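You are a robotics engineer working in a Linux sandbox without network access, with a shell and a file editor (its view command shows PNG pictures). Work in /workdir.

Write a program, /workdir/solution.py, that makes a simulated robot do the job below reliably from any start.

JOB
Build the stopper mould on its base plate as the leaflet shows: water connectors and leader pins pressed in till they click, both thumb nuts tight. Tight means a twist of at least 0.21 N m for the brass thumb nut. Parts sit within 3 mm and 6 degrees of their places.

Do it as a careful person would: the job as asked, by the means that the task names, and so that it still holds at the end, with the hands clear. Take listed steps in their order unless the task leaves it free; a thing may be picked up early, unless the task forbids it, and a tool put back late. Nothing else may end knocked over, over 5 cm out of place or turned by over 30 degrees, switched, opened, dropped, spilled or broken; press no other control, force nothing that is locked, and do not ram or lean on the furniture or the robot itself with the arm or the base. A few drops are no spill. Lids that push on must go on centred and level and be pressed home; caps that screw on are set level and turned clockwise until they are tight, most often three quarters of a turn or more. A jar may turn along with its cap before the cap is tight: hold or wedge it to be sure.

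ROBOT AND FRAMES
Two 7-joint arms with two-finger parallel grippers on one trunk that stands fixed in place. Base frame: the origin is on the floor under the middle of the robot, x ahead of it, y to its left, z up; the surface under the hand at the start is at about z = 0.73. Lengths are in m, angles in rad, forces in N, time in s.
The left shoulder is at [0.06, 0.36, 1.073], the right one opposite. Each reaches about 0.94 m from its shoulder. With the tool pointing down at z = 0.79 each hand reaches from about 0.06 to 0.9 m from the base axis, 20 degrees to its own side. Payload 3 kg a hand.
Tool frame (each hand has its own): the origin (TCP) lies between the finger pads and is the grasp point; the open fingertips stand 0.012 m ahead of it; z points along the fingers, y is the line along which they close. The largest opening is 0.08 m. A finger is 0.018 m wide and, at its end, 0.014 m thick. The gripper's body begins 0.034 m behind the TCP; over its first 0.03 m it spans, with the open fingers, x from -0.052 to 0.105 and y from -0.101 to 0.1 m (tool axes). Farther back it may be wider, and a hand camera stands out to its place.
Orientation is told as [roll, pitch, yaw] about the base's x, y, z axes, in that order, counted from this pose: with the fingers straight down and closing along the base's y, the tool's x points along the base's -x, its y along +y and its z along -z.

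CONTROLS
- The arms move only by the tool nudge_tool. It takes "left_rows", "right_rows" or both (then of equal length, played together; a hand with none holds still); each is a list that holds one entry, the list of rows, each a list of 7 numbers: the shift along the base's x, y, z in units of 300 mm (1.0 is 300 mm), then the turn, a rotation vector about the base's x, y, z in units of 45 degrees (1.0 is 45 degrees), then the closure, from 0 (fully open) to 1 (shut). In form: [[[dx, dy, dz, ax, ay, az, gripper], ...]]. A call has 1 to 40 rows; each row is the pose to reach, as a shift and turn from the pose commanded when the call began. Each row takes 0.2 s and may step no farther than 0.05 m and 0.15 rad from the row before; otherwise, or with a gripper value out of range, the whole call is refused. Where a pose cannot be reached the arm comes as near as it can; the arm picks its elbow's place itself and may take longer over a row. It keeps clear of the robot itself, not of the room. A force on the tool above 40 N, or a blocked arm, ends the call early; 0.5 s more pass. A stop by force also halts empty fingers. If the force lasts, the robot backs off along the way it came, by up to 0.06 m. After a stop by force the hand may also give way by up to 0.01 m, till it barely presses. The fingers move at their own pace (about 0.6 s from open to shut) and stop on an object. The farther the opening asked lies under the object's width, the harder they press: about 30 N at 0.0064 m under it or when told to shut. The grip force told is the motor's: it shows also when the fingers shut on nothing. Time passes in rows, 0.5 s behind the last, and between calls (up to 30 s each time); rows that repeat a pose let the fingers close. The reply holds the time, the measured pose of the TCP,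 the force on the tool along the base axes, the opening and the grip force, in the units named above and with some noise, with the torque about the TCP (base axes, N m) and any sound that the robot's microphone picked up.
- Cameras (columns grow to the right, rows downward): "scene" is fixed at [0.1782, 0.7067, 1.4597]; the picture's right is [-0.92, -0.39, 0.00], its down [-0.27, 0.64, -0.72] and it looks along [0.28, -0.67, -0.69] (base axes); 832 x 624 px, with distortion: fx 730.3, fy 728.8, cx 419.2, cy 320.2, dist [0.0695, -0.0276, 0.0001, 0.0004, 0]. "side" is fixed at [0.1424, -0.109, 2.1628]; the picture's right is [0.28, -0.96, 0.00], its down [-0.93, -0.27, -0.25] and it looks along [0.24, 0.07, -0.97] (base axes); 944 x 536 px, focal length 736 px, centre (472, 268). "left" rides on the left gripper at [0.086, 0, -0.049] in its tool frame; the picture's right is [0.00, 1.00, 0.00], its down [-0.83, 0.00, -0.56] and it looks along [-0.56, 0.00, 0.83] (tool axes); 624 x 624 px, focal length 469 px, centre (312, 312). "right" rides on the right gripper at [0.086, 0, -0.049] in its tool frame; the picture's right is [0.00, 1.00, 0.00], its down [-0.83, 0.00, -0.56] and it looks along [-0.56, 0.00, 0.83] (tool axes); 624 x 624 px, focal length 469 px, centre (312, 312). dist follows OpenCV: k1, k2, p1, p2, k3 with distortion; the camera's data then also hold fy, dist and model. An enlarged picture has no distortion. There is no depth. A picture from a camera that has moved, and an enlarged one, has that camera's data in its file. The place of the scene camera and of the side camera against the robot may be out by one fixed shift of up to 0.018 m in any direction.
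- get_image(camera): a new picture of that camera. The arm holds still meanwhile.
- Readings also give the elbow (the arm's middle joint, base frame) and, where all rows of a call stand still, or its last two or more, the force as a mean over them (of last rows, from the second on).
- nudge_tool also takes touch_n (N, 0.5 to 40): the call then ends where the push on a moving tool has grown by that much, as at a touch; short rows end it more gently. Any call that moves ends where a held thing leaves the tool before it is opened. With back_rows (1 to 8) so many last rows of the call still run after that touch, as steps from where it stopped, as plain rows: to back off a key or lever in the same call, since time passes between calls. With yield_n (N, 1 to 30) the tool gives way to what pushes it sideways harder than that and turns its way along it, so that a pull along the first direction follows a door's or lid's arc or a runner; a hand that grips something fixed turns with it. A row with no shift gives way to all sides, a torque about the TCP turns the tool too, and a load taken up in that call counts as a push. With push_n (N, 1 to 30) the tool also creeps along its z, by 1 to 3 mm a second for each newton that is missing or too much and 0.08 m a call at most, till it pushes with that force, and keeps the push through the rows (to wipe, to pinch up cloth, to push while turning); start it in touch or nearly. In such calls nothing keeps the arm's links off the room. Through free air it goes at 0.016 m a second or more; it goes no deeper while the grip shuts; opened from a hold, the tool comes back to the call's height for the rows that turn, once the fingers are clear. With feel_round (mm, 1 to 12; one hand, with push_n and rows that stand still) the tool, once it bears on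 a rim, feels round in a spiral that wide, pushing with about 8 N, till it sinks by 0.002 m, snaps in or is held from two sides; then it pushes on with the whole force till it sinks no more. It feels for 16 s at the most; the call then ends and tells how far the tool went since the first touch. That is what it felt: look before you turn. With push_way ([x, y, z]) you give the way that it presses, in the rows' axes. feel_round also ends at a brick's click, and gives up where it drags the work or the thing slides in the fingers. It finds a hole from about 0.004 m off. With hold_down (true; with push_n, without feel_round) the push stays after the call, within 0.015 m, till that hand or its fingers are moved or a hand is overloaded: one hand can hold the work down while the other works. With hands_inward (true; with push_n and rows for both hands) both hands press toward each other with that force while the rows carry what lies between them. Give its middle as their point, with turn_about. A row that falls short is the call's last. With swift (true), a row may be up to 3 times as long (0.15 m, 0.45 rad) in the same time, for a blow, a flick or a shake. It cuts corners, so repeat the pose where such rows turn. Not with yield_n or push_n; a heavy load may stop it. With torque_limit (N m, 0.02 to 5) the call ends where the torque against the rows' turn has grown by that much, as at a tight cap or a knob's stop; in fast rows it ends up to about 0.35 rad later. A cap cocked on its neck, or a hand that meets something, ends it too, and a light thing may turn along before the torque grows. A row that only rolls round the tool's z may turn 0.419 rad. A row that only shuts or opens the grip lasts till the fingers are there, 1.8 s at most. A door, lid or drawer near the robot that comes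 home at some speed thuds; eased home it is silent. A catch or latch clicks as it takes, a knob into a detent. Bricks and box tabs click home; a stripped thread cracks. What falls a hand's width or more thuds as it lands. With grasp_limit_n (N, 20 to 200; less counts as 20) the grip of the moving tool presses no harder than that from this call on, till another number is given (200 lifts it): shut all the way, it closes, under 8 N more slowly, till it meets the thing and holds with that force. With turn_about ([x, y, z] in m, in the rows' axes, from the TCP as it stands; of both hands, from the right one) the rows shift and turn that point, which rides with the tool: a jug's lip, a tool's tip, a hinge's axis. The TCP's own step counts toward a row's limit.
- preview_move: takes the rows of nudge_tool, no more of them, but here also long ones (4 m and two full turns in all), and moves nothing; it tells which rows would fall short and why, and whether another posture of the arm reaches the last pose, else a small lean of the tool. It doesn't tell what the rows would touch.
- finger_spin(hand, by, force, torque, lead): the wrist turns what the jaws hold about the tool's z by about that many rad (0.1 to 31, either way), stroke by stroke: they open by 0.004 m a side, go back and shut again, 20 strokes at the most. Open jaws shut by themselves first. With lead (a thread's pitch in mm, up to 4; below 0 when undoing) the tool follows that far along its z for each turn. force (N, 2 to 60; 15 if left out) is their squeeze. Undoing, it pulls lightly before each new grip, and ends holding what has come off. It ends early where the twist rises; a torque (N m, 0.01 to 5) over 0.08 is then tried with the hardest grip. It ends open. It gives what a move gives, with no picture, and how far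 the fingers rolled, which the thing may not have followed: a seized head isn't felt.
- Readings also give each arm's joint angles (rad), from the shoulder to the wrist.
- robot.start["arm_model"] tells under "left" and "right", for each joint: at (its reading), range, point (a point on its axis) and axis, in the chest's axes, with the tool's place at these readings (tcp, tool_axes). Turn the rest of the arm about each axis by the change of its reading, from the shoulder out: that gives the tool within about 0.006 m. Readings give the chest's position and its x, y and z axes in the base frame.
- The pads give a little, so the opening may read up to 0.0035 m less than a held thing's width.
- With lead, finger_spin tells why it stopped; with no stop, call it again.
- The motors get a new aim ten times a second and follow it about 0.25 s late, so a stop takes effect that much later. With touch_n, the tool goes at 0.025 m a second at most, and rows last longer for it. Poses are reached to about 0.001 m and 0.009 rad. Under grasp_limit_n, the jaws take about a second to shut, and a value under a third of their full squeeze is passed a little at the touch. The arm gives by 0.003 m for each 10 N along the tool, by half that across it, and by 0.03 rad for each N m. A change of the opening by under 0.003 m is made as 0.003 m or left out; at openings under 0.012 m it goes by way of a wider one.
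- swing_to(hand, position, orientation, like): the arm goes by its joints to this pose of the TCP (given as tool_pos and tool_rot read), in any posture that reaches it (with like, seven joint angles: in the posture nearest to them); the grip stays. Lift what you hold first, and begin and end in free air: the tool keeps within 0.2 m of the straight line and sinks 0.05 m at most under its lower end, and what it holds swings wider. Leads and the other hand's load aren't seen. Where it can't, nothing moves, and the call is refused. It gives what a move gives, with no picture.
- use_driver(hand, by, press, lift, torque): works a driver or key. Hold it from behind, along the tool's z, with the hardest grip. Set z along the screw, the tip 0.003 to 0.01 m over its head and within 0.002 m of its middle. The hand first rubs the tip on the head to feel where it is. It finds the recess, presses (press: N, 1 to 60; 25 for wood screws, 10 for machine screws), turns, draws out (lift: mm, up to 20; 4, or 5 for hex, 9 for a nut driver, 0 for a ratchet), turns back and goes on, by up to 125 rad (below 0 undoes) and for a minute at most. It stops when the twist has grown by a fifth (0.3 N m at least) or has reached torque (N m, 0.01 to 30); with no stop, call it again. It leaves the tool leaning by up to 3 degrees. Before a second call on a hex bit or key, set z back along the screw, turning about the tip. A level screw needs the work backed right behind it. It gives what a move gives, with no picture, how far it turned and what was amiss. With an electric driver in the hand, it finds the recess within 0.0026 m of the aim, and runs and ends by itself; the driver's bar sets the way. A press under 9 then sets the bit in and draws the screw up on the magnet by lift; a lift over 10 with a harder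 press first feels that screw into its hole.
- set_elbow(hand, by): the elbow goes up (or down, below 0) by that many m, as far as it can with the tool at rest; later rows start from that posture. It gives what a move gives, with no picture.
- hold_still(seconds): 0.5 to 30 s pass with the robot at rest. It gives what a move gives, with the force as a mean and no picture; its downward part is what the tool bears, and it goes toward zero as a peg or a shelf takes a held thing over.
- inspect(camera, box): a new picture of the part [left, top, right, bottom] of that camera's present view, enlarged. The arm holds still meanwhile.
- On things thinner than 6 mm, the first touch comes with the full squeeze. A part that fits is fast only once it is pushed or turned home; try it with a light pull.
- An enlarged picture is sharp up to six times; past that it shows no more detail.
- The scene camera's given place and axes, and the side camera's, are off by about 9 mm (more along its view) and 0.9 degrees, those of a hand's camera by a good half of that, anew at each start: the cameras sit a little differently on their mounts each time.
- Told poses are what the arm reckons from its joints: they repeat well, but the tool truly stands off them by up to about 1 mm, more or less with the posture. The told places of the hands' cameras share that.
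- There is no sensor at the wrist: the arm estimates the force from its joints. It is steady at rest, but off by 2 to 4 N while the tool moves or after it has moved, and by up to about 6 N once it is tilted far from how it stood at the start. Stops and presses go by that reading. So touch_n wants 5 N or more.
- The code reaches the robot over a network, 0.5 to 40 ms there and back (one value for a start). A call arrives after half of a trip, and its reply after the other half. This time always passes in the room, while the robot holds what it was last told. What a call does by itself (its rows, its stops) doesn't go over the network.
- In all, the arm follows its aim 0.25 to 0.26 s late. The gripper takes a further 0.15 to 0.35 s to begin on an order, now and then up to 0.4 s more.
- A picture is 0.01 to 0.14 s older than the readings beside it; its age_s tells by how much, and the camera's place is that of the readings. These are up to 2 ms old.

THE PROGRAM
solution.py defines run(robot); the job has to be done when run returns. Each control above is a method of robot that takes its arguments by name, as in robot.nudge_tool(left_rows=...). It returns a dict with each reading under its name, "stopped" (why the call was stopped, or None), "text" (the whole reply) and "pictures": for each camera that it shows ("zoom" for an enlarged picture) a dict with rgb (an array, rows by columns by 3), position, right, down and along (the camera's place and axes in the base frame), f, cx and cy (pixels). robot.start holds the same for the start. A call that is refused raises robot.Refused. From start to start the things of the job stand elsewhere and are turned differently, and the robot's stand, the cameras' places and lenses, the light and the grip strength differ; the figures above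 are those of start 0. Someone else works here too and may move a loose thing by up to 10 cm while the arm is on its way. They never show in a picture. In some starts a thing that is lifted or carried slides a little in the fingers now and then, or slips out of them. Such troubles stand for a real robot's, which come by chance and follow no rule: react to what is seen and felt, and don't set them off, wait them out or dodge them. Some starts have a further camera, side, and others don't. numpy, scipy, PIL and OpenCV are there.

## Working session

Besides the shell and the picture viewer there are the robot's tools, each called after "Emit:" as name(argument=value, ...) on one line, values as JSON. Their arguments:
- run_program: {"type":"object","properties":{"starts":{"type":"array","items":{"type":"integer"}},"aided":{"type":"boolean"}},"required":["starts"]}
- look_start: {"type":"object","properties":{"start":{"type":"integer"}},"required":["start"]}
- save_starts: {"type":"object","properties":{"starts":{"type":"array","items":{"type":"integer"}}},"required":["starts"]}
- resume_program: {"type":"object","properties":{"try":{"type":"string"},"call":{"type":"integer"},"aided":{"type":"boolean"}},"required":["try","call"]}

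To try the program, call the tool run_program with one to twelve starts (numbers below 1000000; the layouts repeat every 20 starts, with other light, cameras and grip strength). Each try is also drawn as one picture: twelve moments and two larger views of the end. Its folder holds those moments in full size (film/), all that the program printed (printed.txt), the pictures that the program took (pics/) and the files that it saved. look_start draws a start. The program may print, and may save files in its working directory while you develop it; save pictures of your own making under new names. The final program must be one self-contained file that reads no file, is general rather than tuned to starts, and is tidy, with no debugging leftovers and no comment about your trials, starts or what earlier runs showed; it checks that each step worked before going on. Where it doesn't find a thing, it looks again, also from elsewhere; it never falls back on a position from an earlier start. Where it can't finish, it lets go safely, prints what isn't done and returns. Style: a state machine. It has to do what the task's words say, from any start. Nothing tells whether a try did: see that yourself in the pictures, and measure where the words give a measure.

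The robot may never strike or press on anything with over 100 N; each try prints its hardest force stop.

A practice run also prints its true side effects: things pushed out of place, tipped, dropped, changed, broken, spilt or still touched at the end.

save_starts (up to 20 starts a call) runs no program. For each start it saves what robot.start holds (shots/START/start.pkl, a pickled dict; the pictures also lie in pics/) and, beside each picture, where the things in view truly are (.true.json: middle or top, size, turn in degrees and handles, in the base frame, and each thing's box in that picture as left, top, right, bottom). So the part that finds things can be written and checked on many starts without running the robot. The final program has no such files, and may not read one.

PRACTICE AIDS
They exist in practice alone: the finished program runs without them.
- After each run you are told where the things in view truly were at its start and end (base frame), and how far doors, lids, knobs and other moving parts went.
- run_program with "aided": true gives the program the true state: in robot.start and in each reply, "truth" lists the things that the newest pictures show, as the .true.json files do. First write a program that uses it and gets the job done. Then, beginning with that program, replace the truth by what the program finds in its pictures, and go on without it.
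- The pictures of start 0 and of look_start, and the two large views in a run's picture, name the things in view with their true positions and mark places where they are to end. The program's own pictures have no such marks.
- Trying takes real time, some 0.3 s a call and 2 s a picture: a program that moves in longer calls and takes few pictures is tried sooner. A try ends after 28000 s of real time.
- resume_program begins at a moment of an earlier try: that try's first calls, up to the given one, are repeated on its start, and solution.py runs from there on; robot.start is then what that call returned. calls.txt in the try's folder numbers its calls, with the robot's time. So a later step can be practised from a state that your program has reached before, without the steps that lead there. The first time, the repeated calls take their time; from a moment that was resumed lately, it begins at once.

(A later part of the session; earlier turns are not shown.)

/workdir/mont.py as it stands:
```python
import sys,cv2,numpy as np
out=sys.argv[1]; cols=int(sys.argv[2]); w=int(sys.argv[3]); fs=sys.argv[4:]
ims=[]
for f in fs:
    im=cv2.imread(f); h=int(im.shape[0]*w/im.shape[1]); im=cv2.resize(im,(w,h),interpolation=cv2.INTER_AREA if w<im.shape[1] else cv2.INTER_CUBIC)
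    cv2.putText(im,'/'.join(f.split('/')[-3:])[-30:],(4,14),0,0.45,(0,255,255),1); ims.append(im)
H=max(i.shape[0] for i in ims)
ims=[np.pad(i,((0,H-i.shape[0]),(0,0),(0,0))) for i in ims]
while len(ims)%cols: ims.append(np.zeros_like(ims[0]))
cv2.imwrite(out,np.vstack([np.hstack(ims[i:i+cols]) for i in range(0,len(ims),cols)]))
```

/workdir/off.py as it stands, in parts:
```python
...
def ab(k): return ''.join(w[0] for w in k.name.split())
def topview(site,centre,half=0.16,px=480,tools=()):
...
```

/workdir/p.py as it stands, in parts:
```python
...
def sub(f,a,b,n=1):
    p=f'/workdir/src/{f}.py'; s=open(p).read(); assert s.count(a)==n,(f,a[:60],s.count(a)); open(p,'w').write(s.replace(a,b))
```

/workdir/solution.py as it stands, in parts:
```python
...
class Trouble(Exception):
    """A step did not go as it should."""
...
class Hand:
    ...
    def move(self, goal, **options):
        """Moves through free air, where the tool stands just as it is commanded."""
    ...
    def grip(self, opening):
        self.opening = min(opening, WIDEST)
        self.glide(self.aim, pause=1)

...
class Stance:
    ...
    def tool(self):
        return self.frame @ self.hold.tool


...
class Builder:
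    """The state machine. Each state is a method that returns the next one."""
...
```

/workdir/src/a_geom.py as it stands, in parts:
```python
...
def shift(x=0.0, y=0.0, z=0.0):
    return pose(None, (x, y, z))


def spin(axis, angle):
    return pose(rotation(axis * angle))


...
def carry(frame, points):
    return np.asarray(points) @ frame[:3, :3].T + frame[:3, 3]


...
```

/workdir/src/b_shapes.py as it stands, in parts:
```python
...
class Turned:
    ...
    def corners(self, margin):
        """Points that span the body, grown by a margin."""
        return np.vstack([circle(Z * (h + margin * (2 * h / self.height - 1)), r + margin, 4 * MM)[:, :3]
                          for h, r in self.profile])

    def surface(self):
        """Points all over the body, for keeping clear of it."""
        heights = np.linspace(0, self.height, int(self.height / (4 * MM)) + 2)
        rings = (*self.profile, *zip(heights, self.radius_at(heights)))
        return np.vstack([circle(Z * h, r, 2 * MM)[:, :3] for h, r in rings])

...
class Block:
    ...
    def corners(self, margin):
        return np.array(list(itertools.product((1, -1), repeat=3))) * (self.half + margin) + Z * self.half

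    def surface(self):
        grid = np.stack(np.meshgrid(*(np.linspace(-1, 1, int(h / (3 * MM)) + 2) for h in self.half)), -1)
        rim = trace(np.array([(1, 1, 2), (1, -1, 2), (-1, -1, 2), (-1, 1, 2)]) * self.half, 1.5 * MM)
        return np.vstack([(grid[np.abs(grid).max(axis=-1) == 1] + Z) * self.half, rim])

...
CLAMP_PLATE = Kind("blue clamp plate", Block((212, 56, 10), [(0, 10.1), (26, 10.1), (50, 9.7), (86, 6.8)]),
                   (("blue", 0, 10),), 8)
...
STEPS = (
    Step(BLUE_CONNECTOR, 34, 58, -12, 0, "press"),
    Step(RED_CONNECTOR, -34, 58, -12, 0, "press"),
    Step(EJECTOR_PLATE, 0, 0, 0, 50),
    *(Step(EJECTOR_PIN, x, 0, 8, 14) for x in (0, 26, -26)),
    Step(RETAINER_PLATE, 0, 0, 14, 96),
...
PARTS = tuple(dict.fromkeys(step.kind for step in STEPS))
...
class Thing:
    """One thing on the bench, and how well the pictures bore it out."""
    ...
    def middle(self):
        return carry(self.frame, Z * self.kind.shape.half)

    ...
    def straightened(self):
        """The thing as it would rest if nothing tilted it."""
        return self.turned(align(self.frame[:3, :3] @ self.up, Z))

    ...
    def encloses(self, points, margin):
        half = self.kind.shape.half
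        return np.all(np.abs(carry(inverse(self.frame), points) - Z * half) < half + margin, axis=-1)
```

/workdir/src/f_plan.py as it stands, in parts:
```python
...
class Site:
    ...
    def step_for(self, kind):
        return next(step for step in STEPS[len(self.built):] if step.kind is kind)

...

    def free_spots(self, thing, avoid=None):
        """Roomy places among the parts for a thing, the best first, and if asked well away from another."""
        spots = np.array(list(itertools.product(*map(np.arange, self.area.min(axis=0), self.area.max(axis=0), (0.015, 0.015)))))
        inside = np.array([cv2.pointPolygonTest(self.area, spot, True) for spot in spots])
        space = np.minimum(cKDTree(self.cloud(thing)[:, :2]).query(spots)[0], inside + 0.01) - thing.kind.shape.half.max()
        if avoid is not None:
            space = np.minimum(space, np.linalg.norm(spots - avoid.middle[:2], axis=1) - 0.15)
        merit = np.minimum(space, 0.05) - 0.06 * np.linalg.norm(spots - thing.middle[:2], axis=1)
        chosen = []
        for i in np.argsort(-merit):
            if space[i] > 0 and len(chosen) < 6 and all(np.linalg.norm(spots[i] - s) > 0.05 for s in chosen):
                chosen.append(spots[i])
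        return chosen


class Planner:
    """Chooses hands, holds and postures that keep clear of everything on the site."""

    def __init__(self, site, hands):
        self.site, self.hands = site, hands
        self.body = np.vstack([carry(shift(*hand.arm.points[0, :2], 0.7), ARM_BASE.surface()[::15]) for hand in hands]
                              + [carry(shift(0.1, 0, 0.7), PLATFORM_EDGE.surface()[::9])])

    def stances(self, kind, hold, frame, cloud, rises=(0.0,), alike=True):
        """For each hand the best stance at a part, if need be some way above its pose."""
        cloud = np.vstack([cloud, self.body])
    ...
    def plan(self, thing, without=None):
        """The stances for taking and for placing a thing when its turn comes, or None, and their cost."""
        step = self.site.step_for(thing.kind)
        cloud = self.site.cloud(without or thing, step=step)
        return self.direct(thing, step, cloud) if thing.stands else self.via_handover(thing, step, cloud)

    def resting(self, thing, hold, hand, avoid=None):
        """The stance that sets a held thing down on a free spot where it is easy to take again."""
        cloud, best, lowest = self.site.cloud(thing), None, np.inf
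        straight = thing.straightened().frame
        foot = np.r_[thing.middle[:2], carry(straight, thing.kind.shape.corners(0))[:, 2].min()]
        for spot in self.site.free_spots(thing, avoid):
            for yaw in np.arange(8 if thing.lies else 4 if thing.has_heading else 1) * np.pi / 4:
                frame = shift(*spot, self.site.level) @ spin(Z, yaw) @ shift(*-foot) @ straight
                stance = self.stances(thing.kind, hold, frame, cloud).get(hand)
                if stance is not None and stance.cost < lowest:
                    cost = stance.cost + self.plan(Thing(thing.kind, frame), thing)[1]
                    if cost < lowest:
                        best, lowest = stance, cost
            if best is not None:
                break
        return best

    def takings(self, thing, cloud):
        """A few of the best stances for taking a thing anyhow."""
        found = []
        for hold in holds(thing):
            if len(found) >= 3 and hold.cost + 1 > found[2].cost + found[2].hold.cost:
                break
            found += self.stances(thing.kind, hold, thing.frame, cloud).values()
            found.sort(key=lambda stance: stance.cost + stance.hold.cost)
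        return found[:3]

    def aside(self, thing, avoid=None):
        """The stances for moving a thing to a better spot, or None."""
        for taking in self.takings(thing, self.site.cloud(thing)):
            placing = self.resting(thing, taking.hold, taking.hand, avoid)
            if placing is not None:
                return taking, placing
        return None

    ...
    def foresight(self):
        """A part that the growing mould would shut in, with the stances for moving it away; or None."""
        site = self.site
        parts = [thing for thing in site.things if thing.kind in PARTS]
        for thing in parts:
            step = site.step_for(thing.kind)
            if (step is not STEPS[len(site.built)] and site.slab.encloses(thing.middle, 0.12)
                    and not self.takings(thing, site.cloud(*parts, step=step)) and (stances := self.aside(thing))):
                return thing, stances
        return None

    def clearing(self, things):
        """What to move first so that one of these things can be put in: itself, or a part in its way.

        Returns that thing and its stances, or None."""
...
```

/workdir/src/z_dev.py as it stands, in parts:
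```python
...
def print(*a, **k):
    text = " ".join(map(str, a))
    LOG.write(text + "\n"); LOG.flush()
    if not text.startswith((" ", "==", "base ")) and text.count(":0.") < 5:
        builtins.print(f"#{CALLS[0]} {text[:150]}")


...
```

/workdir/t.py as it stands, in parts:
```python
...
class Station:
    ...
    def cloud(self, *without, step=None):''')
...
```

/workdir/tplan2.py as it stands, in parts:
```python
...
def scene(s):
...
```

```bash
cd /workdir && cat src/d_find.py; cat tplan2.py stress.py off.py p.py lg.sh
```

```text
# ---------------------------------------------------------------- finding things

FAINT, PLAUSIBLE, SURE, CLEAR = 0.2, 0.4, 0.6, 0.7
STRAY = 0.15


class Overview:
    """Several views of the bench, laid together as if seen from straight above.
    Things are looked for only so far as they may stray from an area, if one is given."""

    STEP = 1.5 * MM

    def __init__(self, views, level, area):
        eyes = np.array([view.eye[:2] for view in views])
        self.views, self.level, self.low = views, level, eyes.min(axis=0) - [0.15, 0.22]
        self.size = tuple(np.ceil((eyes.max(axis=0) + [0.3, 0.22] - self.low) / self.STEP).astype(int))
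        cells = np.dstack(np.meshgrid(*map(np.arange, self.size))) * self.STEP + self.low
        points = np.insert(cells, 2, level, axis=-1)
        self.within = ~self.cover([]) if area is None else cv2.distanceTransform(
            np.uint8(~self.cover([area])), cv2.DIST_L2, 3) < STRAY / self.STEP
        self.sheets = []
        for view in views:
            seen = view.shows(points[::4, ::4].reshape(-1, 3)).reshape(points[::4, ::4].shape[:2])
            seen = cv2.erode(cv2.resize(seen.astype(np.float32), self.size), np.ones((5, 5)))
            pixels = view.project(points)
            image, heeded = sample(cv2.GaussianBlur(view.image, (0, 0), 0.8), pixels), sample(view.heeded, pixels) * seen
            xx, xy, yy = np.moveaxis(structure(image, 0.6), -1, 0)
            strength = np.sqrt(xx + yy) + 1e-3
            edges = np.dstack([xx - yy, 2 * xy]) / (strength * (strength + 3 * view.faint))[..., None]
            self.sheets.append((view, np.dstack([edges * heeded[..., None], seen]), image, heeded))

    def layer(self, height, colour):
        """Edge directions and one colour's presence at a height above the bench."""
        total = np.zeros((*self.size[::-1], 4), np.float32)
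        for view, edges, image, heeded in self.sheets:
            ratio = 1 - height / (view.eye[2] - self.level)
            warp = np.c_[np.eye(2) * ratio, (view.eye[:2] - self.low) / self.STEP * (1 - ratio)]
            paint = colour_match(colour, image, view.level) * heeded
            total += cv2.warpAffine(np.dstack([edges, paint]).astype(np.float32), warp, self.size)
        return total[..., [0, 1, 3]] / np.maximum(total[..., 2:3], 1)

    def cover(self, polygons):
        """The cells that these polygons cover."""
        mask = np.zeros(self.size[::-1], np.uint8)
        for polygon in polygons:
            cv2.fillConvexPoly(mask, np.rint((polygon - self.low) / self.STEP).astype(np.int32), 1)
        return mask > 0

    def floors(self, known):
        """The heights at which a thing may rest, each with its free cells: the bench's, then the plates' and racks'."""
        tops = np.array([thing.top - self.level for thing in known])
        flat = np.array([isinstance(thing.kind.shape, Block) for thing in known])
        found = [(0.0, self.within & ~self.cover(thing.footprint(2 * MM) for thing in known))]
        for height in np.unique(np.round(tops[flat], 3)):
            under, over = (itertools.compress(known, chosen)
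                           for chosen in (flat & (np.abs(tops - height) < MM), tops > height + 3 * MM))
            found.append((height, self.cover(thing.footprint(8 * MM) for thing in under)
                          & ~self.cover(thing.footprint() for thing in over)))
        return [(height, free) for height, free in found if free.any()]

    def guesses(self, kind, attitude, floor, free):
        """The poses at which a resting thing's outline and colour suit the free cells, as (merit, pose)."""
        shape = kind.shape
        rest = shift(z=floor) @ shape.attitudes()[attitude]
        above = carry(inverse(rest), Z * 5.0)
        edges = shape.edges(above)
        points, tangents = carry(rest, edges[:, :3]), edges[:, 3:] @ rest[:3, :3].T
        if isinstance(shape, Turned) and attitude != "lying":
            radii = np.hypot(points[:, 0], points[:, 1])
            plain = np.abs(points[:, 2] - points[radii > 0.9 * radii.max(), 2].max()) < 3 * MM
        else:
            plain = points[:, 2] > carry(rest, Z * shape.half)[2] - MM
        points, tangents = points[plain], tangents[plain]
        weights = np.sqrt(rarity(tangents))[:, None] * (1 - tangents[:, 2:] ** 2)
        colour, low, high = kind.paint[0]
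        skin = carry(rest, shape.skin(above, low * MM, high * MM))
        around = np.insert(trace(Thing(kind, rest).footprint(5 * MM), 2 * MM), 2, 0, axis=1)
        radius = np.linalg.norm(around, axis=1).max()
        reach = int(radius / self.STEP) + 3
        left, top, width, height = cv2.boundingRect(free.astype(np.uint8))
        layer = cv2.copyMakeBorder(self.layer(np.median(points[:, 2]), colour), *[reach] * 4, cv2.BORDER_CONSTANT)
        layer = layer[top:top + height + 2 * reach, left:left + width + 2 * reach]
        if isinstance(shape, Block):
            yaws = np.linspace(0, np.pi, int(np.pi * radius / (4 * MM)), endpoint=False)
        else:
            layer[..., 2] -= long_patches(layer[..., 2], int(1.3 * reach))
            yaws = np.linspace(0, 2 * np.pi, int(radius / MM), endpoint=False) if attitude == "lying" else [0.0]
        best, best_yaw = np.full((height, width), -1.0), np.zeros((height, width))
        for yaw in yaws:
            template = np.zeros((2 * reach + 1, 2 * reach + 1, 3), np.float32)
            doubled = 2 * (np.arctan2(tangents[:, 1], tangents[:, 0]) + yaw)
            directions = -np.c_[np.cos(doubled), np.sin(doubled), 0 * doubled] * weights
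            for marks, values in ((points, directions), (skin, 0.5 * Z), (around, -0.6 * Z)):
                cells = np.rint(carry(spin(Z, yaw), marks) / self.STEP).astype(int) + reach
                np.add.at(template, (cells[:, 1], cells[:, 0]), values / max(len(marks), 1))
            merit = cv2.matchTemplate(layer, cv2.GaussianBlur(template, (0, 0), 0.7), cv2.TM_CCORR)
            best_yaw[merit > best] = yaw
            best = np.maximum(best, merit)
        best[~free[top:top + height, left:left + width]] = -1
        peaks = np.argwhere((best == cv2.dilate(best, np.ones((9, 9)))) & (best > 0.12))
        return [(best[row, column], shift(*self.low + self.STEP * np.array([left + column, top + row]), self.level)
                 @ spin(Z, best_yaw[row, column]) @ rest) for row, column in sorted(peaks, key=lambda at: -best[*at])[:16]]

    def leads(self, kind, known, upset):
        """Where a thing of this kind may be. An upset one may rest any way up, and on other things."""
        ways = itertools.product(kind.shape.attitudes() if upset else [kind.rests], self.floors(known)[:None if upset else 1])
        guesses = [guess for attitude, (floor, free) in ways for guess in self.guesses(kind, attitude, floor, free)]
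        solids = [(thing.kind.shape, thing.frame) for thing in known]
        found = []
        for _, frame in sorted(guesses, key=lambda guess: -guess[0])[:40]:
            lead = Thing(kind, frame)
            found.append(settle(lead, self.views, others=solids_near(solids, lead.middle) if upset else ()))
            if not upset and len({tuple(each.middle.round(2)) for each in found if each.score > CLEAR}) > kind.count + 1:
                break
        return [lead for lead in found if lead.score > FAINT]


def solids_near(solids, point):
    """Those of some (shape, pose) that may hide a point from a camera above it."""
    return [(shape, frame) for shape, frame in solids
            if np.linalg.norm(carry(frame, Z * shape.half) - point) < np.linalg.norm(shape.half) + 0.08]


def long_patches(image, reach):
    """The part of an image's brightness that belongs to patches at least twice this long."""
    opened = []
    for angle in np.arange(8) * np.pi / 8:
        end = np.rint(reach * np.array([np.cos(angle), np.sin(angle)])).astype(int)
        kernel = cv2.line(np.zeros((2 * reach + 1,) * 2, np.uint8), reach - end, reach + end, 1)
        opened.append(cv2.morphologyEx(image, cv2.MORPH_OPEN, kernel))
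    return np.max(opened, axis=0)


def nearest_views(views, point):
    return sorted((view for view in views if view.shows(point[None])[0]),
                  key=lambda view: np.linalg.norm(view.eye - point))[:4]


def graded(kind, frame, views, others=()):
    """A thing, scored by how well its edges and its colours show. Each view may be a little off,
    and a glare may hide the colours in some."""
    shares, counts, paints = [], [], []
    for view in views:
        own = fit(kind.shape, frame, [view], freedoms([(X, 0.5 * MM), (Y, 0.5 * MM)]), 1.5 * MM, others)
        share, count = support(kind.shape, own, [view], 0.6 * MM, others, even=True)
        shares, counts = shares + [share], counts + [count]
        paints.append(paint_match(kind, own, view, others) if count else 0)
    if not any(counts):
        return Thing(kind, frame)
    paint = (np.average(paints, weights=counts) + max(paints)) / 2
    return Thing(kind, frame, np.average(shares, weights=counts) * np.clip(0.2 + 2 * paint, 0, 1))


def by_score(thing):
    return thing.score


def settle(thing, views, reach=5 * MM, others=()):
    """Shifts and turns a resting thing to suit the views, and scores it. One that lies is tried both ways round."""
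    shape, views = thing.kind.shape, nearest_views(views, thing.middle)
    ways = freedoms([(X, reach), (Y, reach)], [(Z, 0.15 if thing.has_heading else 0)])
    starts = [thing] + [thing.turned(rotation(Z * np.pi))] * int(thing.lies and not shape.reversible)
    return max((graded(thing.kind, fit(shape, start.frame, views, ways, reach, others, thing.middle), views, others)
                for start in starts), key=by_score)


def settle_around(thing, views, others):
    """The same for a thing that may have moved or rolled a little."""
    found = settle(thing, views, 4 * MM, others)
    for angle in np.arange(6) * np.pi / 3:
        if found.score < CLEAR:
            start = Thing(thing.kind, shift(6 * MM * np.cos(angle), 6 * MM * np.sin(angle)) @ thing.frame)
            found = max(found, settle(start, views, 4 * MM, others), key=lambda option: option.score + 0.03 * (option is found))
    return found


def locate(leads, views, others):
    """The thing that close views show at some leads, which may also lean on something."""
    resting = max((settle_around(lead, views, others) for lead in leads), key=by_score)
    if resting.score > CLEAR or len(views) < 2:
        return resting
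    kind, shape = resting.kind, resting.kind.shape
    tilt = 9 * MM / shape.half.max()
    ways = freedoms([(axis, 3 * MM) for axis in (X, Y, Z)], [(axis, tilt / 2) for axis in (X, Y, Z)])
    starts = [Thing(kind, shift(z=rise * MM) @ lead.turned(rotation(np.array(turn) * tilt) @ rotation(Z * half)).frame)
              for lead in leads for half in (0, np.pi)[:1 + lead.lies] for rise in (-7, 0, 7, 14)
              for turn in itertools.product((-1, 0, 1), (-1, 0, 1), (-1, 0, 1) if lead.has_heading else (0,))]
    starts.sort(key=lambda start: -support(shape, start.frame, views, 2 * MM)[0])
    frames = [fit(shape, start.frame, views, ways, 6 * MM, others, start.middle) for start in starts[:24]]
    frame = max(frames, key=lambda option: support(shape, option, views, 0.6 * MM, others)[0])
    leaning = graded(kind, fit(shape, frame, views, ways, 2 * MM, others, Thing(kind, frame).middle), views, others)
    return leaning if leaning.score > resting.score + 0.1 else resting


def find_in_fingers(shape, frame, tool, views, others):
    """The pose of a held part, which may have slid or swung between the pads, or None."""
    x, y, z = tool[:3, :3].T
    ways = freedoms([(x, 1.5 * MM), (y, MM), (z, 1.5 * MM)], [(x, 0.01), (y, 0.02), (z, 0.01)])

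    def merit(option, tolerance=0.4 * MM):
        distance, angle = gap(option, frame)
        return support(shape, option, views, tolerance, others)[0] - 6 * distance - 0.15 * angle

    slides = itertools.product(np.arange(-9, 10, 3) * MM, np.arange(-6, 13, 3) * MM, np.arange(-32, 33, 4) * DEG)
    starts = [tool @ shift(dx, 0, dz) @ spin(Y, swing) @ inverse(tool) @ frame for dx, dz, swing in slides]
    starts = [frame, *sorted(starts, key=lambda option: -merit(option, 1.2 * MM))[:16]]
    near, *far = (fit(shape, start, views, ways, 3 * MM, others, tool[:3, 3]) for start in starts)
    far = max(far, key=merit)
    dev_view("held", views[0], [(shape, near)], f"near {merit(near):.2f} far {merit(far):.2f} {np.array(gap(far, frame)) / (MM, DEG)} shift {(near[:3, 3] - frame[:3, 3]) @ tool[:3, :3] * 1e3} turn {gap(near, frame)[1] / DEG:.1f}", others)  # DEV
    if merit(far) > max(merit(near) + 0.1, 0.75 * PLAUSIBLE):
        return far
    return near if merit(near) > FAINT else None


def relief(view, partner, level, solids):
    """Points on whatever else stands about, from two pictures taken a little apart."""
    def detail(source):
        grey = cv2.pyrDown(source.image.mean(axis=2))
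        return grey - cv2.GaussianBlur(grey, (0, 0), 3)

    def lens(source):
        return np.array([[source.focal, 0, source.centre[0]], [0, source.focal, source.centre[1]], [0, 0, 2]]) / 2

    def window(image):
        return cv2.blur(image, (7, 7))

    first, second = detail(view), detail(partner)
    between = inverse(partner.camera) @ view.camera
    step = 2 / (view.focal * np.linalg.norm(between[:3, 3]))
    nearness = np.arange(0.7, 7.5, step)
    energy = window(first * first)
    likeness = []
    for value in nearness:
        warp = lens(partner) @ (between[:3, :3] + value * np.outer(between[:3, 3], Z)) @ np.linalg.inv(lens(view))
        warped = cv2.warpPerspective(second, warp, first.shape[::-1], flags=cv2.WARP_INVERSE_MAP | cv2.INTER_LINEAR)
        likeness.append(2 * window(first * warped) / (energy + window(warped * warped) + 2))
    likeness = np.array(likeness)
    best = likeness[1:-1].argmax(axis=0) + 1
    before, at, after = np.take_along_axis(likeness, best + np.array([-1, 0, 1])[:, None, None], 0)
    rival = np.where(np.abs(np.arange(len(nearness))[:, None, None] - best) > 2, likeness, -1).max(axis=0)
    fine = np.clip(0.5 * (before - after) / np.minimum(before - 2 * at + after, -1e-6), -0.5, 0.5)
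    pixels = 2 * np.dstack(np.meshgrid(*map(np.arange, first.shape[::-1])))
    rays = np.insert((pixels - view.centre) / view.focal, 2, 1, axis=-1)
    points = carry(view.camera, rays / (nearness[best] + fine * step)[..., None])
    smooth = np.abs(best - cv2.medianBlur(best.astype(np.uint8), 9)) <= 1
    sure = ((at > 0.75) & (at > rival + 0.12) & smooth & (points[..., 2] > level + 14 * MM)).astype(np.uint8)
    for shape, frame in (*view.screens, *solids):
        cv2.fillConvexPoly(sure, np.rint(view.outline(shape, frame, 12 * MM) / 2).astype(np.int32), 0)
    _, patches, facts, _ = cv2.connectedComponentsWithStats(cv2.morphologyEx(sure, cv2.MORPH_OPEN, np.ones((3, 3))))
    return points[(patches > 0) & (facts[patches, cv2.CC_STAT_AREA] > 300)]
# plans a whole job from the first 'choose' state of some runs
exec(open('off.py').read())
def go(site,P):
    out=[]
    for step in STEPS[len(site.built):]:
        for k in range(6):
            things=[t for t in site.things if t.kind is step.kind]
            if not things: out.append(ab(step.kind)+':MISSING'); break
            e=P.foresight()
            if e: out.append(f'[{ab(e[0].kind)} early]'); e[0].frame=e[1][1].frame; continue
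            (b,c),t=min([(P.plan(t),t) for t in things],key=lambda o:o[0][1]); nm=ab(step.kind)
            if b is None:
                r=P.clearing(things)
                if r is None:
                    r=P.shoving(t)
                    if r: out.append(f'[{nm} shove {r[1]*1e3}]'); t.frame=shift(*r[1])@t.frame; continue
                    out.append(nm+':NONE'); site.things.remove(t); break
                out.append(f'[{ab(r[0].kind)} aside {r[1][0].hand.side[0]}{r[1][0].cost+r[1][0].hold.cost:.0f}]'); r[0].frame=r[1][1].frame; continue
            site.things.remove(t)
            lean=np.degrees(np.arcsin(b[0].tool[2,0])); rise=(b[1].frame[2,3]-(site.base@step.place)[2,3])*1e3
            if c>7 or abs(lean)>20: out.append(f"{nm}:{b[0].hand.side[0]}{c:.0f}"+(f"L{lean:.0f}" if abs(lean)>1 else '')+(f"^{rise:.0f}" if rise>0.5 else '')+('t' if b[0].hold.slack<3*MM else ''))
            break
        else: out.append('LOOP')
        site.built.append(step)
    return out
class R: pass
KN={k.name:k for k in PARTS+(PIN_RACK,LONG_RACK)}
def scene(s):
    if '_' in s:
        b=state(s,int(sorted(glob.glob(f'runs/{s}/state_*_choose.pkl'))[0].split('state_')[1][:4])); b.site.setbacks=[]; return b.site,Planner(b.site,b.hands)
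    r=R(); r.start=pickle.load(open(f'shots/{s}/start.pkl','rb')); hands=[Hand(r,h) for h in ('left','right')]
    base=pickle.load(open(f'/tmp/cal{s}.pkl','rb'))[0]; site=Site(base)
    site.things=[Thing(KN[n],f) for n,f,_ in pickle.load(open(f'/tmp/found{s}.pkl','rb'))]
    rack=[t for t in site.things if t.kind is PIN_RACK][0]; site.things+=[Thing(EJECTOR_PIN,rack.frame@p) for p in PIN_POCKETS]
    site.area = cv2.convexHull(np.vstack([thing.footprint() for thing in (site.slab, *site.things)]))[:, 0]
    return site,Planner(site,hands)
if sys.argv[0]=='tplan2.py':
  for s in sys.argv[1:]:
    t0=time.time(); out=go(*scene(s)); print(s,f'{time.time()-t0:.0f}s',*out,flush=True)


_take, _dropped = Builder.take, set()
def take(self):
    nxt = _take(self)
    key = len(self.site.built)
    rng = np.random.default_rng([key, int(abs(self.site.base[0, 3]) * 1e7) % 10007])
    if nxt != self.choose and key not in _dropped and rng.random() < DROP:
        _dropped.add(key)
        hand = self.carrier
        h = rng.choice([0.0, 0.05, 0.1, 0.15, 0.16])
        way = unit((self.site.base[:3, 3] - hand.aim[:3, 3]) * [1, 1, 0]) * rng.uniform(0, 0.06) * (h > 0.12)
        if h:
            hand.move(shift(z=h) @ hand.aim)
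            hand.move(shift(*way) @ hand.aim)
        hand.grip(hand.width + 0.012)
        raise Trouble(f"DROP {self.thing.kind.name} from {h + 0.03:.2f} at {hand.tool[:2, 3] * 1e3}")
    return nxt
Builder.take = take
DROP = 0.5
import glob,pickle,time,sys,json,os
for f in ('a_geom','kin','b_shapes','c_vision','d_find','e_hand','f_plan','g_build','z_dev'):
    exec(compile(open(f'/workdir/src/{f}.py').read(),f,'exec'))
del print
dev_masks=lambda v:None
def state(run,call=None):
    fs=sorted(glob.glob(f'/workdir/runs/{run}/state_*.pkl'))
    f=fs[-1] if call is None else [f for f in fs if int(os.path.basename(f)[6:10])<=call][-1]
    return restore(open(f,'rb').read(),None,os.path.dirname(f))
def getview(run,call,b,width=0.08,side=None):
    f=glob.glob(f'/workdir/runs/{run}/pics/{call:03d}_*.png')[0]; j=json.load(open(f[:-3]+'json')); j['rgb']=cv2.imread(f)[...,::-1]
    side=side or ('left' if 'left' in f else 'right'); h=[h for h in b.hands if h.side==side][0]
    v=View(j,h.mount,h.white); t=v.told@inverse(CAMERA); v.screens=[(FINGER,t@shift(0,s*(width/2+FINGER.half[1]+MM),-0.034)) for s in (1,-1)]; v.tool=t
    return v
def calls(run): return [int(os.path.basename(f).split('_')[0]) for f in sorted(glob.glob(f'/workdir/runs/{run}/pics/*.png'))]
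def draw(v,items,scale=1,others=()):
    im=cv2.resize(np.clip(v.image[...,::-1],0,255).astype(np.uint8),None,fx=scale,fy=scale,interpolation=cv2.INTER_CUBIC)
    for shape,frame in items:
        for p in v.edges_of(shape,frame,others)[1]: cv2.circle(im,tuple(int(x*16) for x in (p+.5)*scale-.5),12,(255,0,255),-1,cv2.LINE_AA,4)
    return im
def picno(run,call):
    cs=[int(l.split()[0]) for l in open(f'/workdir/runs/{run}/calls.txt') if l.split()[-1] in('get_image','inspect')]
    ps=[p for p in sorted(set(calls(run))) if p>0]
    return dict(zip(cs[::-1],ps[::-1]))[call]
def view_at(run,call,b,hand,width=0.08):
    return getview(run,picno(run,call),b,width,hand.side)
def ab(k): return ''.join(w[0] for w in k.name.split())
def topview(site,centre,half=0.16,px=480,tools=()):
    im=np.full((px,px,3),40,np.uint8); k=px/2/half
    def P(p): return np.c_[px/2-(p[:,1]-centre[1])*k,px/2-(p[:,0]-centre[0])*k]
    pts=site.cloud(); pts=pts[np.argsort(pts[:,2])]; cols=cv2.applyColorMap(np.uint8(np.clip((pts[:,2]-site.level)*1600,0,255))[:,None],cv2.COLORMAP_TURBO)[:,0]
    for p,c in zip(P(pts),cols): cv2.circle(im,tuple(int(v) for v in p),2,[int(x) for x in c],-1)
    for t in site.things: cv2.putText(im,ab(t.kind),tuple(int(v) for v in P(t.middle[None])[0]),0,0.45,(255,255,255),1)
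    for tool,op in tools:
        for lo,hi in hand_boxes(op):
            c=np.array(list(itertools.product(*zip(lo,hi)))); cv2.polylines(im,[cv2.convexHull(P(carry(tool,c)).astype(np.int32))],True,(255,255,255),1)
    return im
import re
def sub(f,a,b,n=1):
    p=f'/workdir/src/{f}.py'; s=open(p).read(); assert s.count(a)==n,(f,a[:60],s.count(a)); open(p,'w').write(s.replace(a,b))
#!/bin/bash
# lg.sh run from to
awk -F'#' -v a=$2 -v b=$3 '{split($2,x," "); n=x[1]+0; if (n>0) cur=n; if (cur>=a && cur<=b) print}' /workdir/runs/$1/log.txt | grep -v "^base\|^  - \|press \[" | sed 's/nudge_tool //; s/{.touch_n.: /{/' | cut -c1-${4:-150}
```

```bash
cd /workdir && cat > /tmp/a.py <<'E'
exec(open('tplan2.py').read())
ims=[]
for s in ('019_start14','019_start16'):
    site,P=scene(s)
    print(s,[ (ab(t.kind),round(t.score,2)) for t in site.things], [k.name for k in site.missing])
    t=[t for t in site.things if t.kind is CLAMP_PLATE][0]
    print(t.middle, site.base[:3,3])
    ims.append(topview(site,site.base[:2,3],0.42,700))
    step=site.step_for(t.kind); parts=[x for x in site.things if x.kind in PARTS]
    print('encl',site.slab.encloses(t.middle,0.12),'takings later',len(P.takings(t,site.cloud(*parts,step=step))),'now',len(P.takings(t,site.cloud(t))),'spots',site.free_spots(t))
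cv2.imwrite('v/m1.png',np.hstack(ims))
E
python3 /tmp/a.py
```

```text
019_start14 [('bcp', np.float64(0.93)), ('rrp', np.float64(0.86)), ('bep', np.float64(0.83)), ('rb', np.float64(0.81)), ('scp', np.float64(0.79)), ('rb', np.float64(0.72)), ('pr', np.float64(0.69)), ('lr', np.float64(0.67)), ('ep', np.float64(0.75)), ('ep', np.float64(0.63)), ('ep', np.float64(0.54)), ('rs', np.float64(0.95)), ('tn', np.float64(0.95)), ('tn', np.float64(0.95)), ('rs', np.float64(0.91)), ('cc', np.float64(0.78)), ('cc', np.float64(0.8)), ('cc', np.float64(0.77)), ('rc', np.float64(0.71)), ('bc', np.float64(0.76)), ('lp', np.float64(0.68))] ['leader pin']
[ 0.67 -0.01  0.73] [0.56 0.01 0.75]
encl True takings later 0 now 3 spots []
019_start16 [('bep', np.float64(0.95)), ('bcp', np.float64(0.92)), ('rb', np.float64(0.91)), ('rb', np.float64(0.88)), ('rrp', np.float64(0.87)), ('scp', np.float64(0.84)), ('pr', np.float64(0.8)), ('lr', np.float64(0.76)), ('ep', np.float64(0.72)), ('ep', np.float64(0.75)), ('ep', np.float64(0.68)), ('tn', np.float64(0.95)), ('tn', np.float64(0.95)), ('cc', np.float64(0.93)), ('rs', np.float64(0.96)), ('rs', np.float64(0.96)), ('cc', np.float64(0.92)), ('cc', np.float64(0.92)), ('lp', np.float64(0.81)), ('rc', np.float64(0.82)), ('lp', np.float64(0.88)), ('bc', np.float64(0.85))] []
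[0.57 0.12 0.73] [0.41 0.06 0.75]
encl True takings later 0 now 0 spots []
```

View /workdir/v/m1.png

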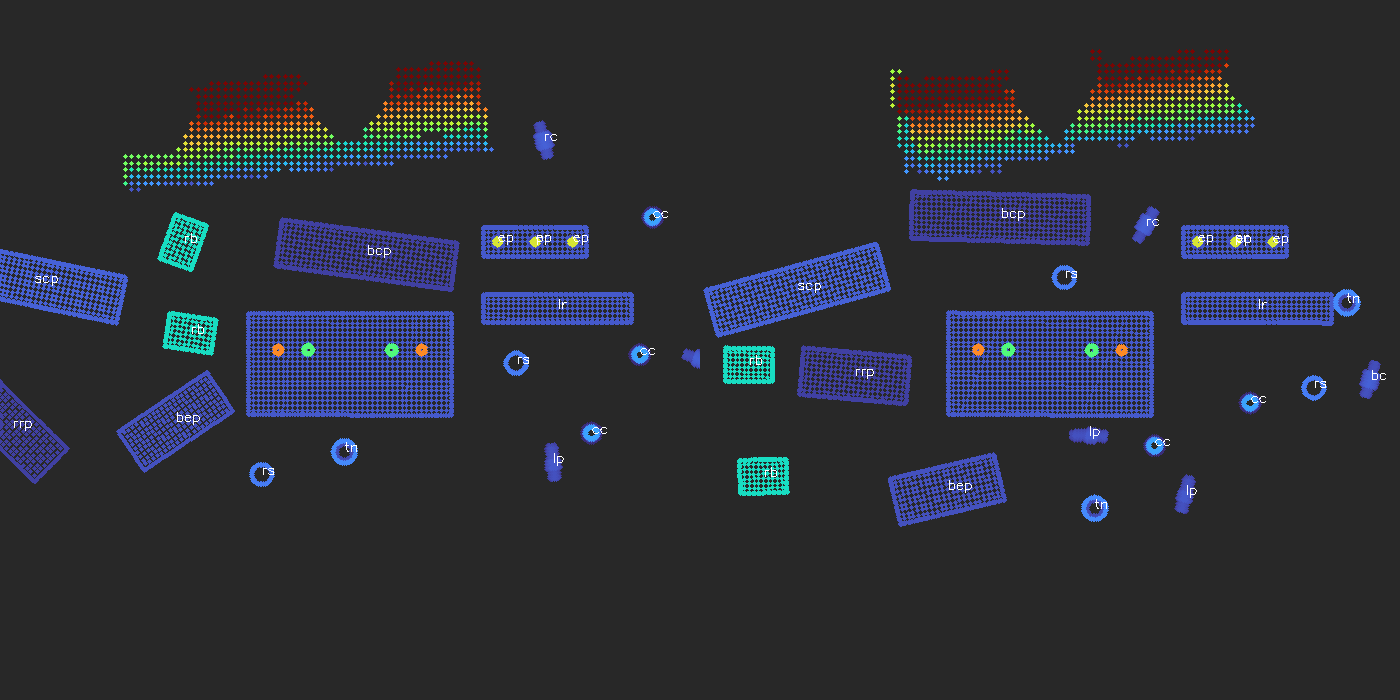

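```bash
cd /workdir && cat > /tmp/pa.py <<'E'
exec(open('p.py').read())
s=open('src/f_plan.py').read()
a=s.index('    def free_spots('); b=s.index('class Planner:')
s=s[:a]+'''    def free_spots(self, thing, avoid=None):
        """Roomy poses among the parts for a thing, the best first, and if asked well away from another."""
        shape, straight = thing.kind.shape, thing.straightened().frame
        foot = np.r_[thing.middle[:2], carry(straight, shape.corners(0))[:, 2].min()]
        spots = np.array(list(itertools.product(*map(np.arange, self.area.min(axis=0), self.area.max(axis=0), (0.015, 0.015)))))
        limits = np.array([cv2.pointPolygonTest(self.area, spot, True) for spot in spots]) - shape.half.max() / 2
        if avoid is not None:
            limits = np.minimum(limits, np.linalg.norm(spots - avoid.middle[:2], axis=1) - 0.15)
        spots, limits = spots[limits > 0], limits[limits > 0]
        taken = cKDTree(np.unique(self.cloud(thing)[:, :2].round(2), axis=0))
        options = []
        for yaw in np.arange(8 if thing.lies else 4 if thing.has_heading else 1) * np.pi / 4:
            turned = spin(Z, yaw) @ shift(*-foot) @ straight
            covered = np.unique(carry(turned, shape.surface())[:, :2].round(2), axis=0)
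            space = np.minimum(taken.query(spots[:, None] + covered)[0].min(axis=1, initial=0.05), limits + 0.01)
            merits = space - 0.06 * np.linalg.norm(spots - thing.middle[:2], axis=1)
            chosen = []
            for i in np.argsort(-merits):
                if space[i] > 0.01 and len(chosen) < 4 and all(np.linalg.norm(spots[i] - spots[k]) > 0.05 for k in chosen):
                    chosen.append(i)
            options += [(merits[i], shift(*spots[i], self.level) @ turned) for i in chosen]
        return [frame for _, frame in sorted(options, key=lambda option: -option[0])]


'''+s[b:]
a=s.index('        cloud, best, lowest = self.site.cloud(thing), None, np.inf\n        straight'); b=s.index('    def takings(')
s=s[:a]+'''        cloud, options = self.site.cloud(thing), []
        for frame in self.site.free_spots(thing, avoid):
            stance = self.stances(thing.kind, hold, frame, cloud).get(hand)
            again, cost = self.plan(Thing(thing.kind, frame), thing) if stance else (None, None)
            options += [(stance.cost + cost, stance)] if again else []
            if len(options) == 4:
                break
        return min(options, key=lambda option: option[0])[1] if options else None

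'''+s[b:]
open('src/f_plan.py','w').write(s)
sub('f_plan','''        for thing in parts:
            step = site.step_for(thing.kind)
            if (step is not STEPS[len(site.built)] and site.slab.encloses(thing.middle, 0.12)
                    and not self.takings(thing, site.cloud(*parts, step=step)) and (stances := self.aside(thing))):
                return thing, stances
        return None
''','''        for thing in parts:
            step = site.step_for(thing.kind)
            if step is STEPS[len(site.built)] or thing in self.accessible or not site.slab.encloses(thing.middle, 0.12):
                continue
            if self.takings(thing, site.cloud(*parts, step=step)):
                self.accessible.append(thing)
            elif stances := self.aside(thing):
                return thing, stances
        return None
''')
sub('f_plan','''        self.site, self.hands = site, hands
''','''        self.site, self.hands, self.accessible = site, hands, []
''')
E
python3 /tmp/pa.py && python3 tplan2.py 019_start14 019_start16 1 10
```

```text
019_start14 42s [rc aside r3] [bcp early] lp:MISSING
019_start16 75s [rc aside l2] rb:l7L30 [lp aside l2] [bcp shove [-15.21 -63.2    0.  ]]
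1 42s rb:l7L15^18 [lp aside r3] cc:l5L-30
10 40s rrp:r7^38 rb:r7L-15^18 [lp aside l4] [lp aside l4]
```

```bash
cd /workdir && grep -n "exam\|^base\|:0\.[0-9]* .*:0\." runs/019_start14/log.txt | head -40 | cut -c1-170; cat runs/019_start14/printed.txt | head -20 | cut -c1-170; ls runs/019_start14 | grep -v "^state\|^dev\|^ref"
```

```text
3:  - #61 examine
4:    #65 exam: return spring lead 0.93 score 0.95 at [410.43 115.78 741.3 ] rise 1.00 moved [0.15 0.06 0.  ]
5:    #69 exam: thumb nut lead 0.91 score 0.95 at [437.5   16.77 743.05] rise 1.00 moved [ 0.27 -0.01  0.  ]
6:    #74 exam: thumb nut lead 0.87 score 0.95 at [ 649.34 -434.39  743.05] rise 1.00 moved [-0.06 -0.    0.  ]
7:    #78 exam: return spring lead 0.78 score 0.91 at [ 543.89 -189.34  741.3 ] rise 1.00 moved [ 0.04 -0.19  0.  ]
8:    #82 exam: copper core lead 0.61 score 0.78 at [ 460.06 -279.64  746.05] rise 1.00 moved [ 0.29 -0.    0.  ]
9:    #86 exam: copper core lead 0.58 score 0.80 at [ 719.1  -353.11  746.05] rise 1.00 moved [-0.24 -0.2   0.  ]
10:    #90 exam: leader pin lead 0.58 score 0.60 at [ 456.71 -414.61  737.05] rise 0.00 moved [0.38 0.26 0.  ]
11:    #94 exam: copper core lead 0.57 score 0.77 at [ 553.99 -337.85  746.05] rise 1.00 moved [0.01 0.11 0.  ]
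12:    #98 exam: red connector lead 0.51 score 0.71 at [ 811.29 -222.22  737.85] rise 0.00 moved [0.28 0.03 0.  ]
13:    #102 exam: leader pin lead 0.49 score 0.68 at [ 425.08 -233.47  737.05] rise 0.00 moved [ 0.12 -0.07  0.  ]
14:    #106 exam: blue connector lead 0.48 score 0.76 at [ 548.   -411.31  737.85] rise 0.00 moved [0.45 0.21 0.  ]
15:base [559.75  10.12 745.05] 89.95196372976898 clutter 8527
16:bcp:0.93 rrp:0.86 bep:0.83 rb:0.81 scp:0.79 rb:0.72 pr:0.69 lr:0.67 ep:0.75 ep:0.63 ep:0.54 rs:0.95 tn:0.95 tn:0.95 rs:0.91 cc:0.78 cc:0.80 cc:0.77 rc:0.71 bc:0.76 lp:
54:  - #160 examine
55:    #164 exam: red connector lead 1.00 score 0.00 at [ 810.88 -220.92  737.85] rise 0.00 moved [0.23 0.78 0.  ]
56:    #168 exam: leader pin lead 1.00 score 0.02 at [ 425.66 -232.1   737.05] rise 0.00 moved [0.58 1.37 0.  ]
57:    #172 exam: leader pin lead 0.58 score 0.71 at [ 403.09 -191.95  737.05] rise 0.00 moved [ 0.58 -0.13  0.  ]
58:    #176 exam: red connector lead 0.51 score 0.67 at [ 414.89 -215.14  737.85] rise 0.00 moved [ 0.38 -0.2   0.  ]
59:    #180 exam: leader pin lead 0.50 score 0.62 at [ 456.76 -414.59  737.05] rise 0.00 moved [0.15 0.12 0.  ]
60:    #184 exam: leader pin lead 0.23 score 0.37 at [499.06 -33.53 762.58] rise 0.96 moved [-2.49  1.94 -2.97]
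61:    #188 exam: leader pin lead 0.22 score 0.05 at [ 335.25 -256.85  737.05] rise 0.00 moved [-4.69  0.84  0.  ]
62:base [559.75  10.12 745.05] 89.95196372976898 clutter 8527
63:bcp:0.93 rrp:0.86 bep:0.83 rb:0.81 scp:0.79 rb:0.72 pr:0.69 lr:0.67 ep:0.75 ep:0.63 ep:0.54 rs:0.95 tn:0.95 tn:0.95 rs:0.91 cc:0.78 cc:0.80 cc:0.77 lp:0.71 rc:0.67 lp:
72:  - #210 examine
73:    #214 exam: copper core lead 1.00 score 0.79 at [ 719.19 -353.22  746.05] rise 1.00 moved [ 0.09 -0.12  0.  ]
74:base [559.75  10.12 745.05] 89.95196372976898 clutter 8527
75:bcp:0.93 rrp:0.86 bep:0.83 rb:0.81 scp:0.79 rb:0.72 pr:0.69 lr:0.67 ep:0.75 ep:0.63 ep:0.54 rs:0.95 tn:0.95 tn:0.95 rs:0.91 cc:0.78 cc:0.77 lp:0.71 lp:0.62 rc:0.60 cc:
155:  - #320 examine
156:    #324 exam: ejector pin lead 1.00 score 0.38 at [ 688.26 -255.93  789.05] rise 1.00 moved [-1.84  1.01 11.  ]
157:    #328 exam: ejector pin lead 0.53 score 0.49 at [ 608.86 -215.18  789.05] rise 1.00 moved [-0.51 -0.14  0.  ]
158:    #332 exam: ejector pin lead 0.48 score 0.39 at [551.98 -33.28 808.25] rise 0.97 moved [-0.94 -3.76  5.2 ]
159:    #336 exam: ejector pin lead 0.45 score 0.37 at [ 688.85 -167.51  789.05] rise 1.00 moved [ 0.41 -0.04  0.  ]
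160:base [559.75  10.12 745.05] 89.95196372976898 clutter 8527
161:bcp:0.93 rrp:0.86 rb:0.81 scp:0.79 rb:0.72 pr:0.69 lr:0.67 rs:0.95 tn:0.95 tn:0.95 rs:0.91 cc:0.78 cc:0.77 lp:0.71 lp:0.62 cc:0.79
163:  - #369 examine
164:    #374 exam: ejector pin lead 0.60 score 0.14 at [ 488.48 -529.04  773.05] rise 1.00 moved [2.12 6.15 0.  ]
165:    #379 exam: ejector pin lead 0.40 score 0.55 at [630.66 339.46 791.05] rise 1.00 moved [-0.25 -0.17  0.  ]
166:    #383 exam: ejector pin lead 0.39 score 0.44 at [430.92 377.69 783.05] rise 1.00 moved [-0.34 -1.4   0.  ]
167:    #387 exam: ejector pin lead 0.38 score 0.45 at [689.43 209.8  823.05] rise 1.00 moved [ 0.13 -0.05  0.  ]
#151 set_aside: the right arm's swing was cut short (stopped (right hand): the held thing left the tool; the commanded pose is now the measured one)
#311 take: DROP ejector pin from 0.18 at [ 667.3 -210.5]
#387 choose: no ejector pin is to be seen
#474 take: the ejector pin is not where it was
#509 take: the ejector pin is not where it was
#548 take: the ejector pin is not where it was
#591 take: the ejector pin is not where it was
#638 take: the ejector pin is not where it was
#689 take: the ejector pin is not where it was
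#744 take: the ejector pin is not where it was
#746 Not done: ejector pin, red retainer plate, return spring, return spring, riser block, riser block, silver core plate, leader pin, leader pin, copper c
calls.txt
film
film.png
log.txt
pics
printed.txt
solution.py
```

```bash
cd /workdir && python3 mont.py v/m1.png 4 400 runs/019_start14/dev_0090_exam.jpg runs/019_start14/dev_0102_exam.jpg runs/019_start14/dev_0098_exam.jpg runs/019_start14/dev_0176_exam.jpg; cat exams.py
```

```text
# collects the examinations of a run: (call, leads, views, others, thing)
exec(open('off.py').read())
import re
def exams(run):
    ins=[int(l.split()[0]) for l in open(f'/workdir/runs/{run}/calls.txt') if l.split()[-1]=='inspect']
    log=[(int(m[1]),m[2],float(m[3]),float(m[4])) for m in re.finditer(r'#(\d+) exam: (.*) lead ([\d.]+) score ([\d.]+)',open(f'/workdir/runs/{run}/log.txt').read())]
    fs=sorted(glob.glob(f'/workdir/runs/{run}/state_*.pkl'))
    for i,f in enumerate(fs):
        if not f.endswith('_examine.pkl'): continue
        b=restore(open(f,'rb').read(),None,os.path.dirname(f)); c=int(os.path.basename(f)[6:10]); end=int(os.path.basename(fs[i+1])[6:10]) if i+1<len(fs) else 1e9
        mine=[e for e in log if c<e[0]<=end]
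        while mine and (L:=b.site.next_leads()):
            e=mine[0]
            if L[0].kind.name!=e[1] or abs(L[0].score-e[2])>0.006: continue
            mine.pop(0); hand=b.hands[int(L[0].middle[1] < min(b.site.base[1, 3], 0.1))]
            V=[view_at(run,k,b,hand) for k in ins if c<k<=e[0]]; c=e[0]
            O=solids_near(b.site.solids(),L[0].middle)
            yield e,L,V,O
```

View /workdir/v/m1.png

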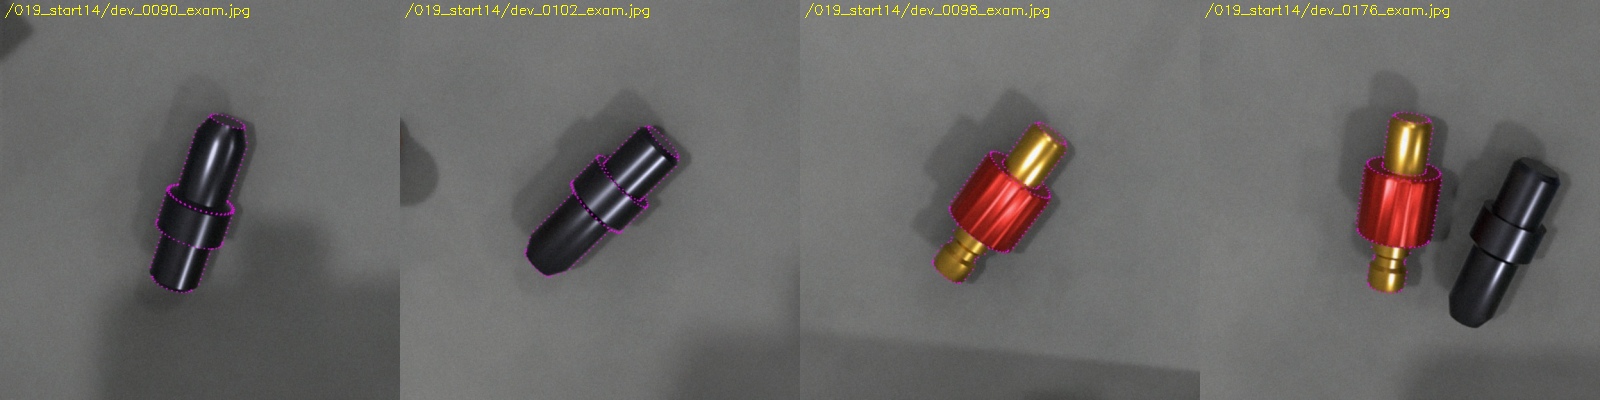

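```bash
cd /workdir && cat > stress_pins.py <<'E'


_take, _dropped = Builder.take, set()
def take(self):
    nxt = _take(self)
    key = len(self.site.built)
    rng = np.random.default_rng([key, SEED, int(abs(self.site.base[0, 3]) * 1e7) % 10007])
    if nxt != self.choose and key not in _dropped and key in KEYS:
        _dropped.add(key)
        hand = self.carrier
        h = rng.choice([0.0, 0.05, 0.1, 0.13, 0.13])
        way = (self.site.base[:3, 3] - hand.aim[:3, 3]) * [1, 1, 0] * rng.uniform(0, 0.8) * (h > 0.12)
        if h:
            hand.move(shift(z=h) @ hand.aim)
            hand.move(shift(*way) @ hand.aim)
        hand.grip(hand.width + 0.012)
        raise Trouble(f"DROP {self.thing.kind.name} from {h + 0.03:.2f} at {hand.tool[:2, 3] * 1e3}")
    return nxt
Builder.take = take
KEYS, SEED = (3, 4, 5), 1
E
python3 build.py dev stop=6 extra=stress_pins.py && python3 -m py_compile solution.py && cat build.py
```

```text
2300 lines
"""build.py final | dev [stop=N] [resume=runs/X/state_NNNN_name.pkl] [extra=file]"""
import sys,base64,os,re
mode=sys.argv[1]; o=dict(a.split('=') for a in sys.argv[2:])
src=''.join(open(f'/workdir/src/{f}.py').read() for f in ('a_geom','kin','b_shapes','c_vision','d_find','e_hand','f_plan','g_build'))
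if mode=='final':
    src=''.join(l for l in src.splitlines(True) if not l.rstrip().endswith('# DEV'))
else:
    src+=open('/workdir/src/z_dev.py').read()+f"\nSTOP_AT={o.get('stop')}\n"
    if 'resume' in o:
        m=re.search(r'state_(\d+)_(\w+)\.pkl',o['resume'])
        src+=f"RESUME=({base64.b64encode(open(o['resume'],'rb').read())!r},{int(m[1])},{o.get('state',m[2])!r},{os.path.abspath(os.path.dirname(o['resume']))!r})\n"
    else: src+="RESUME=None\n"
    if 'extra' in o: src+=open(o['extra']).read()
open('/workdir/solution.py','w').write(src); compile(src,'solution.py','exec'); print(len(src.splitlines()),'lines')
```

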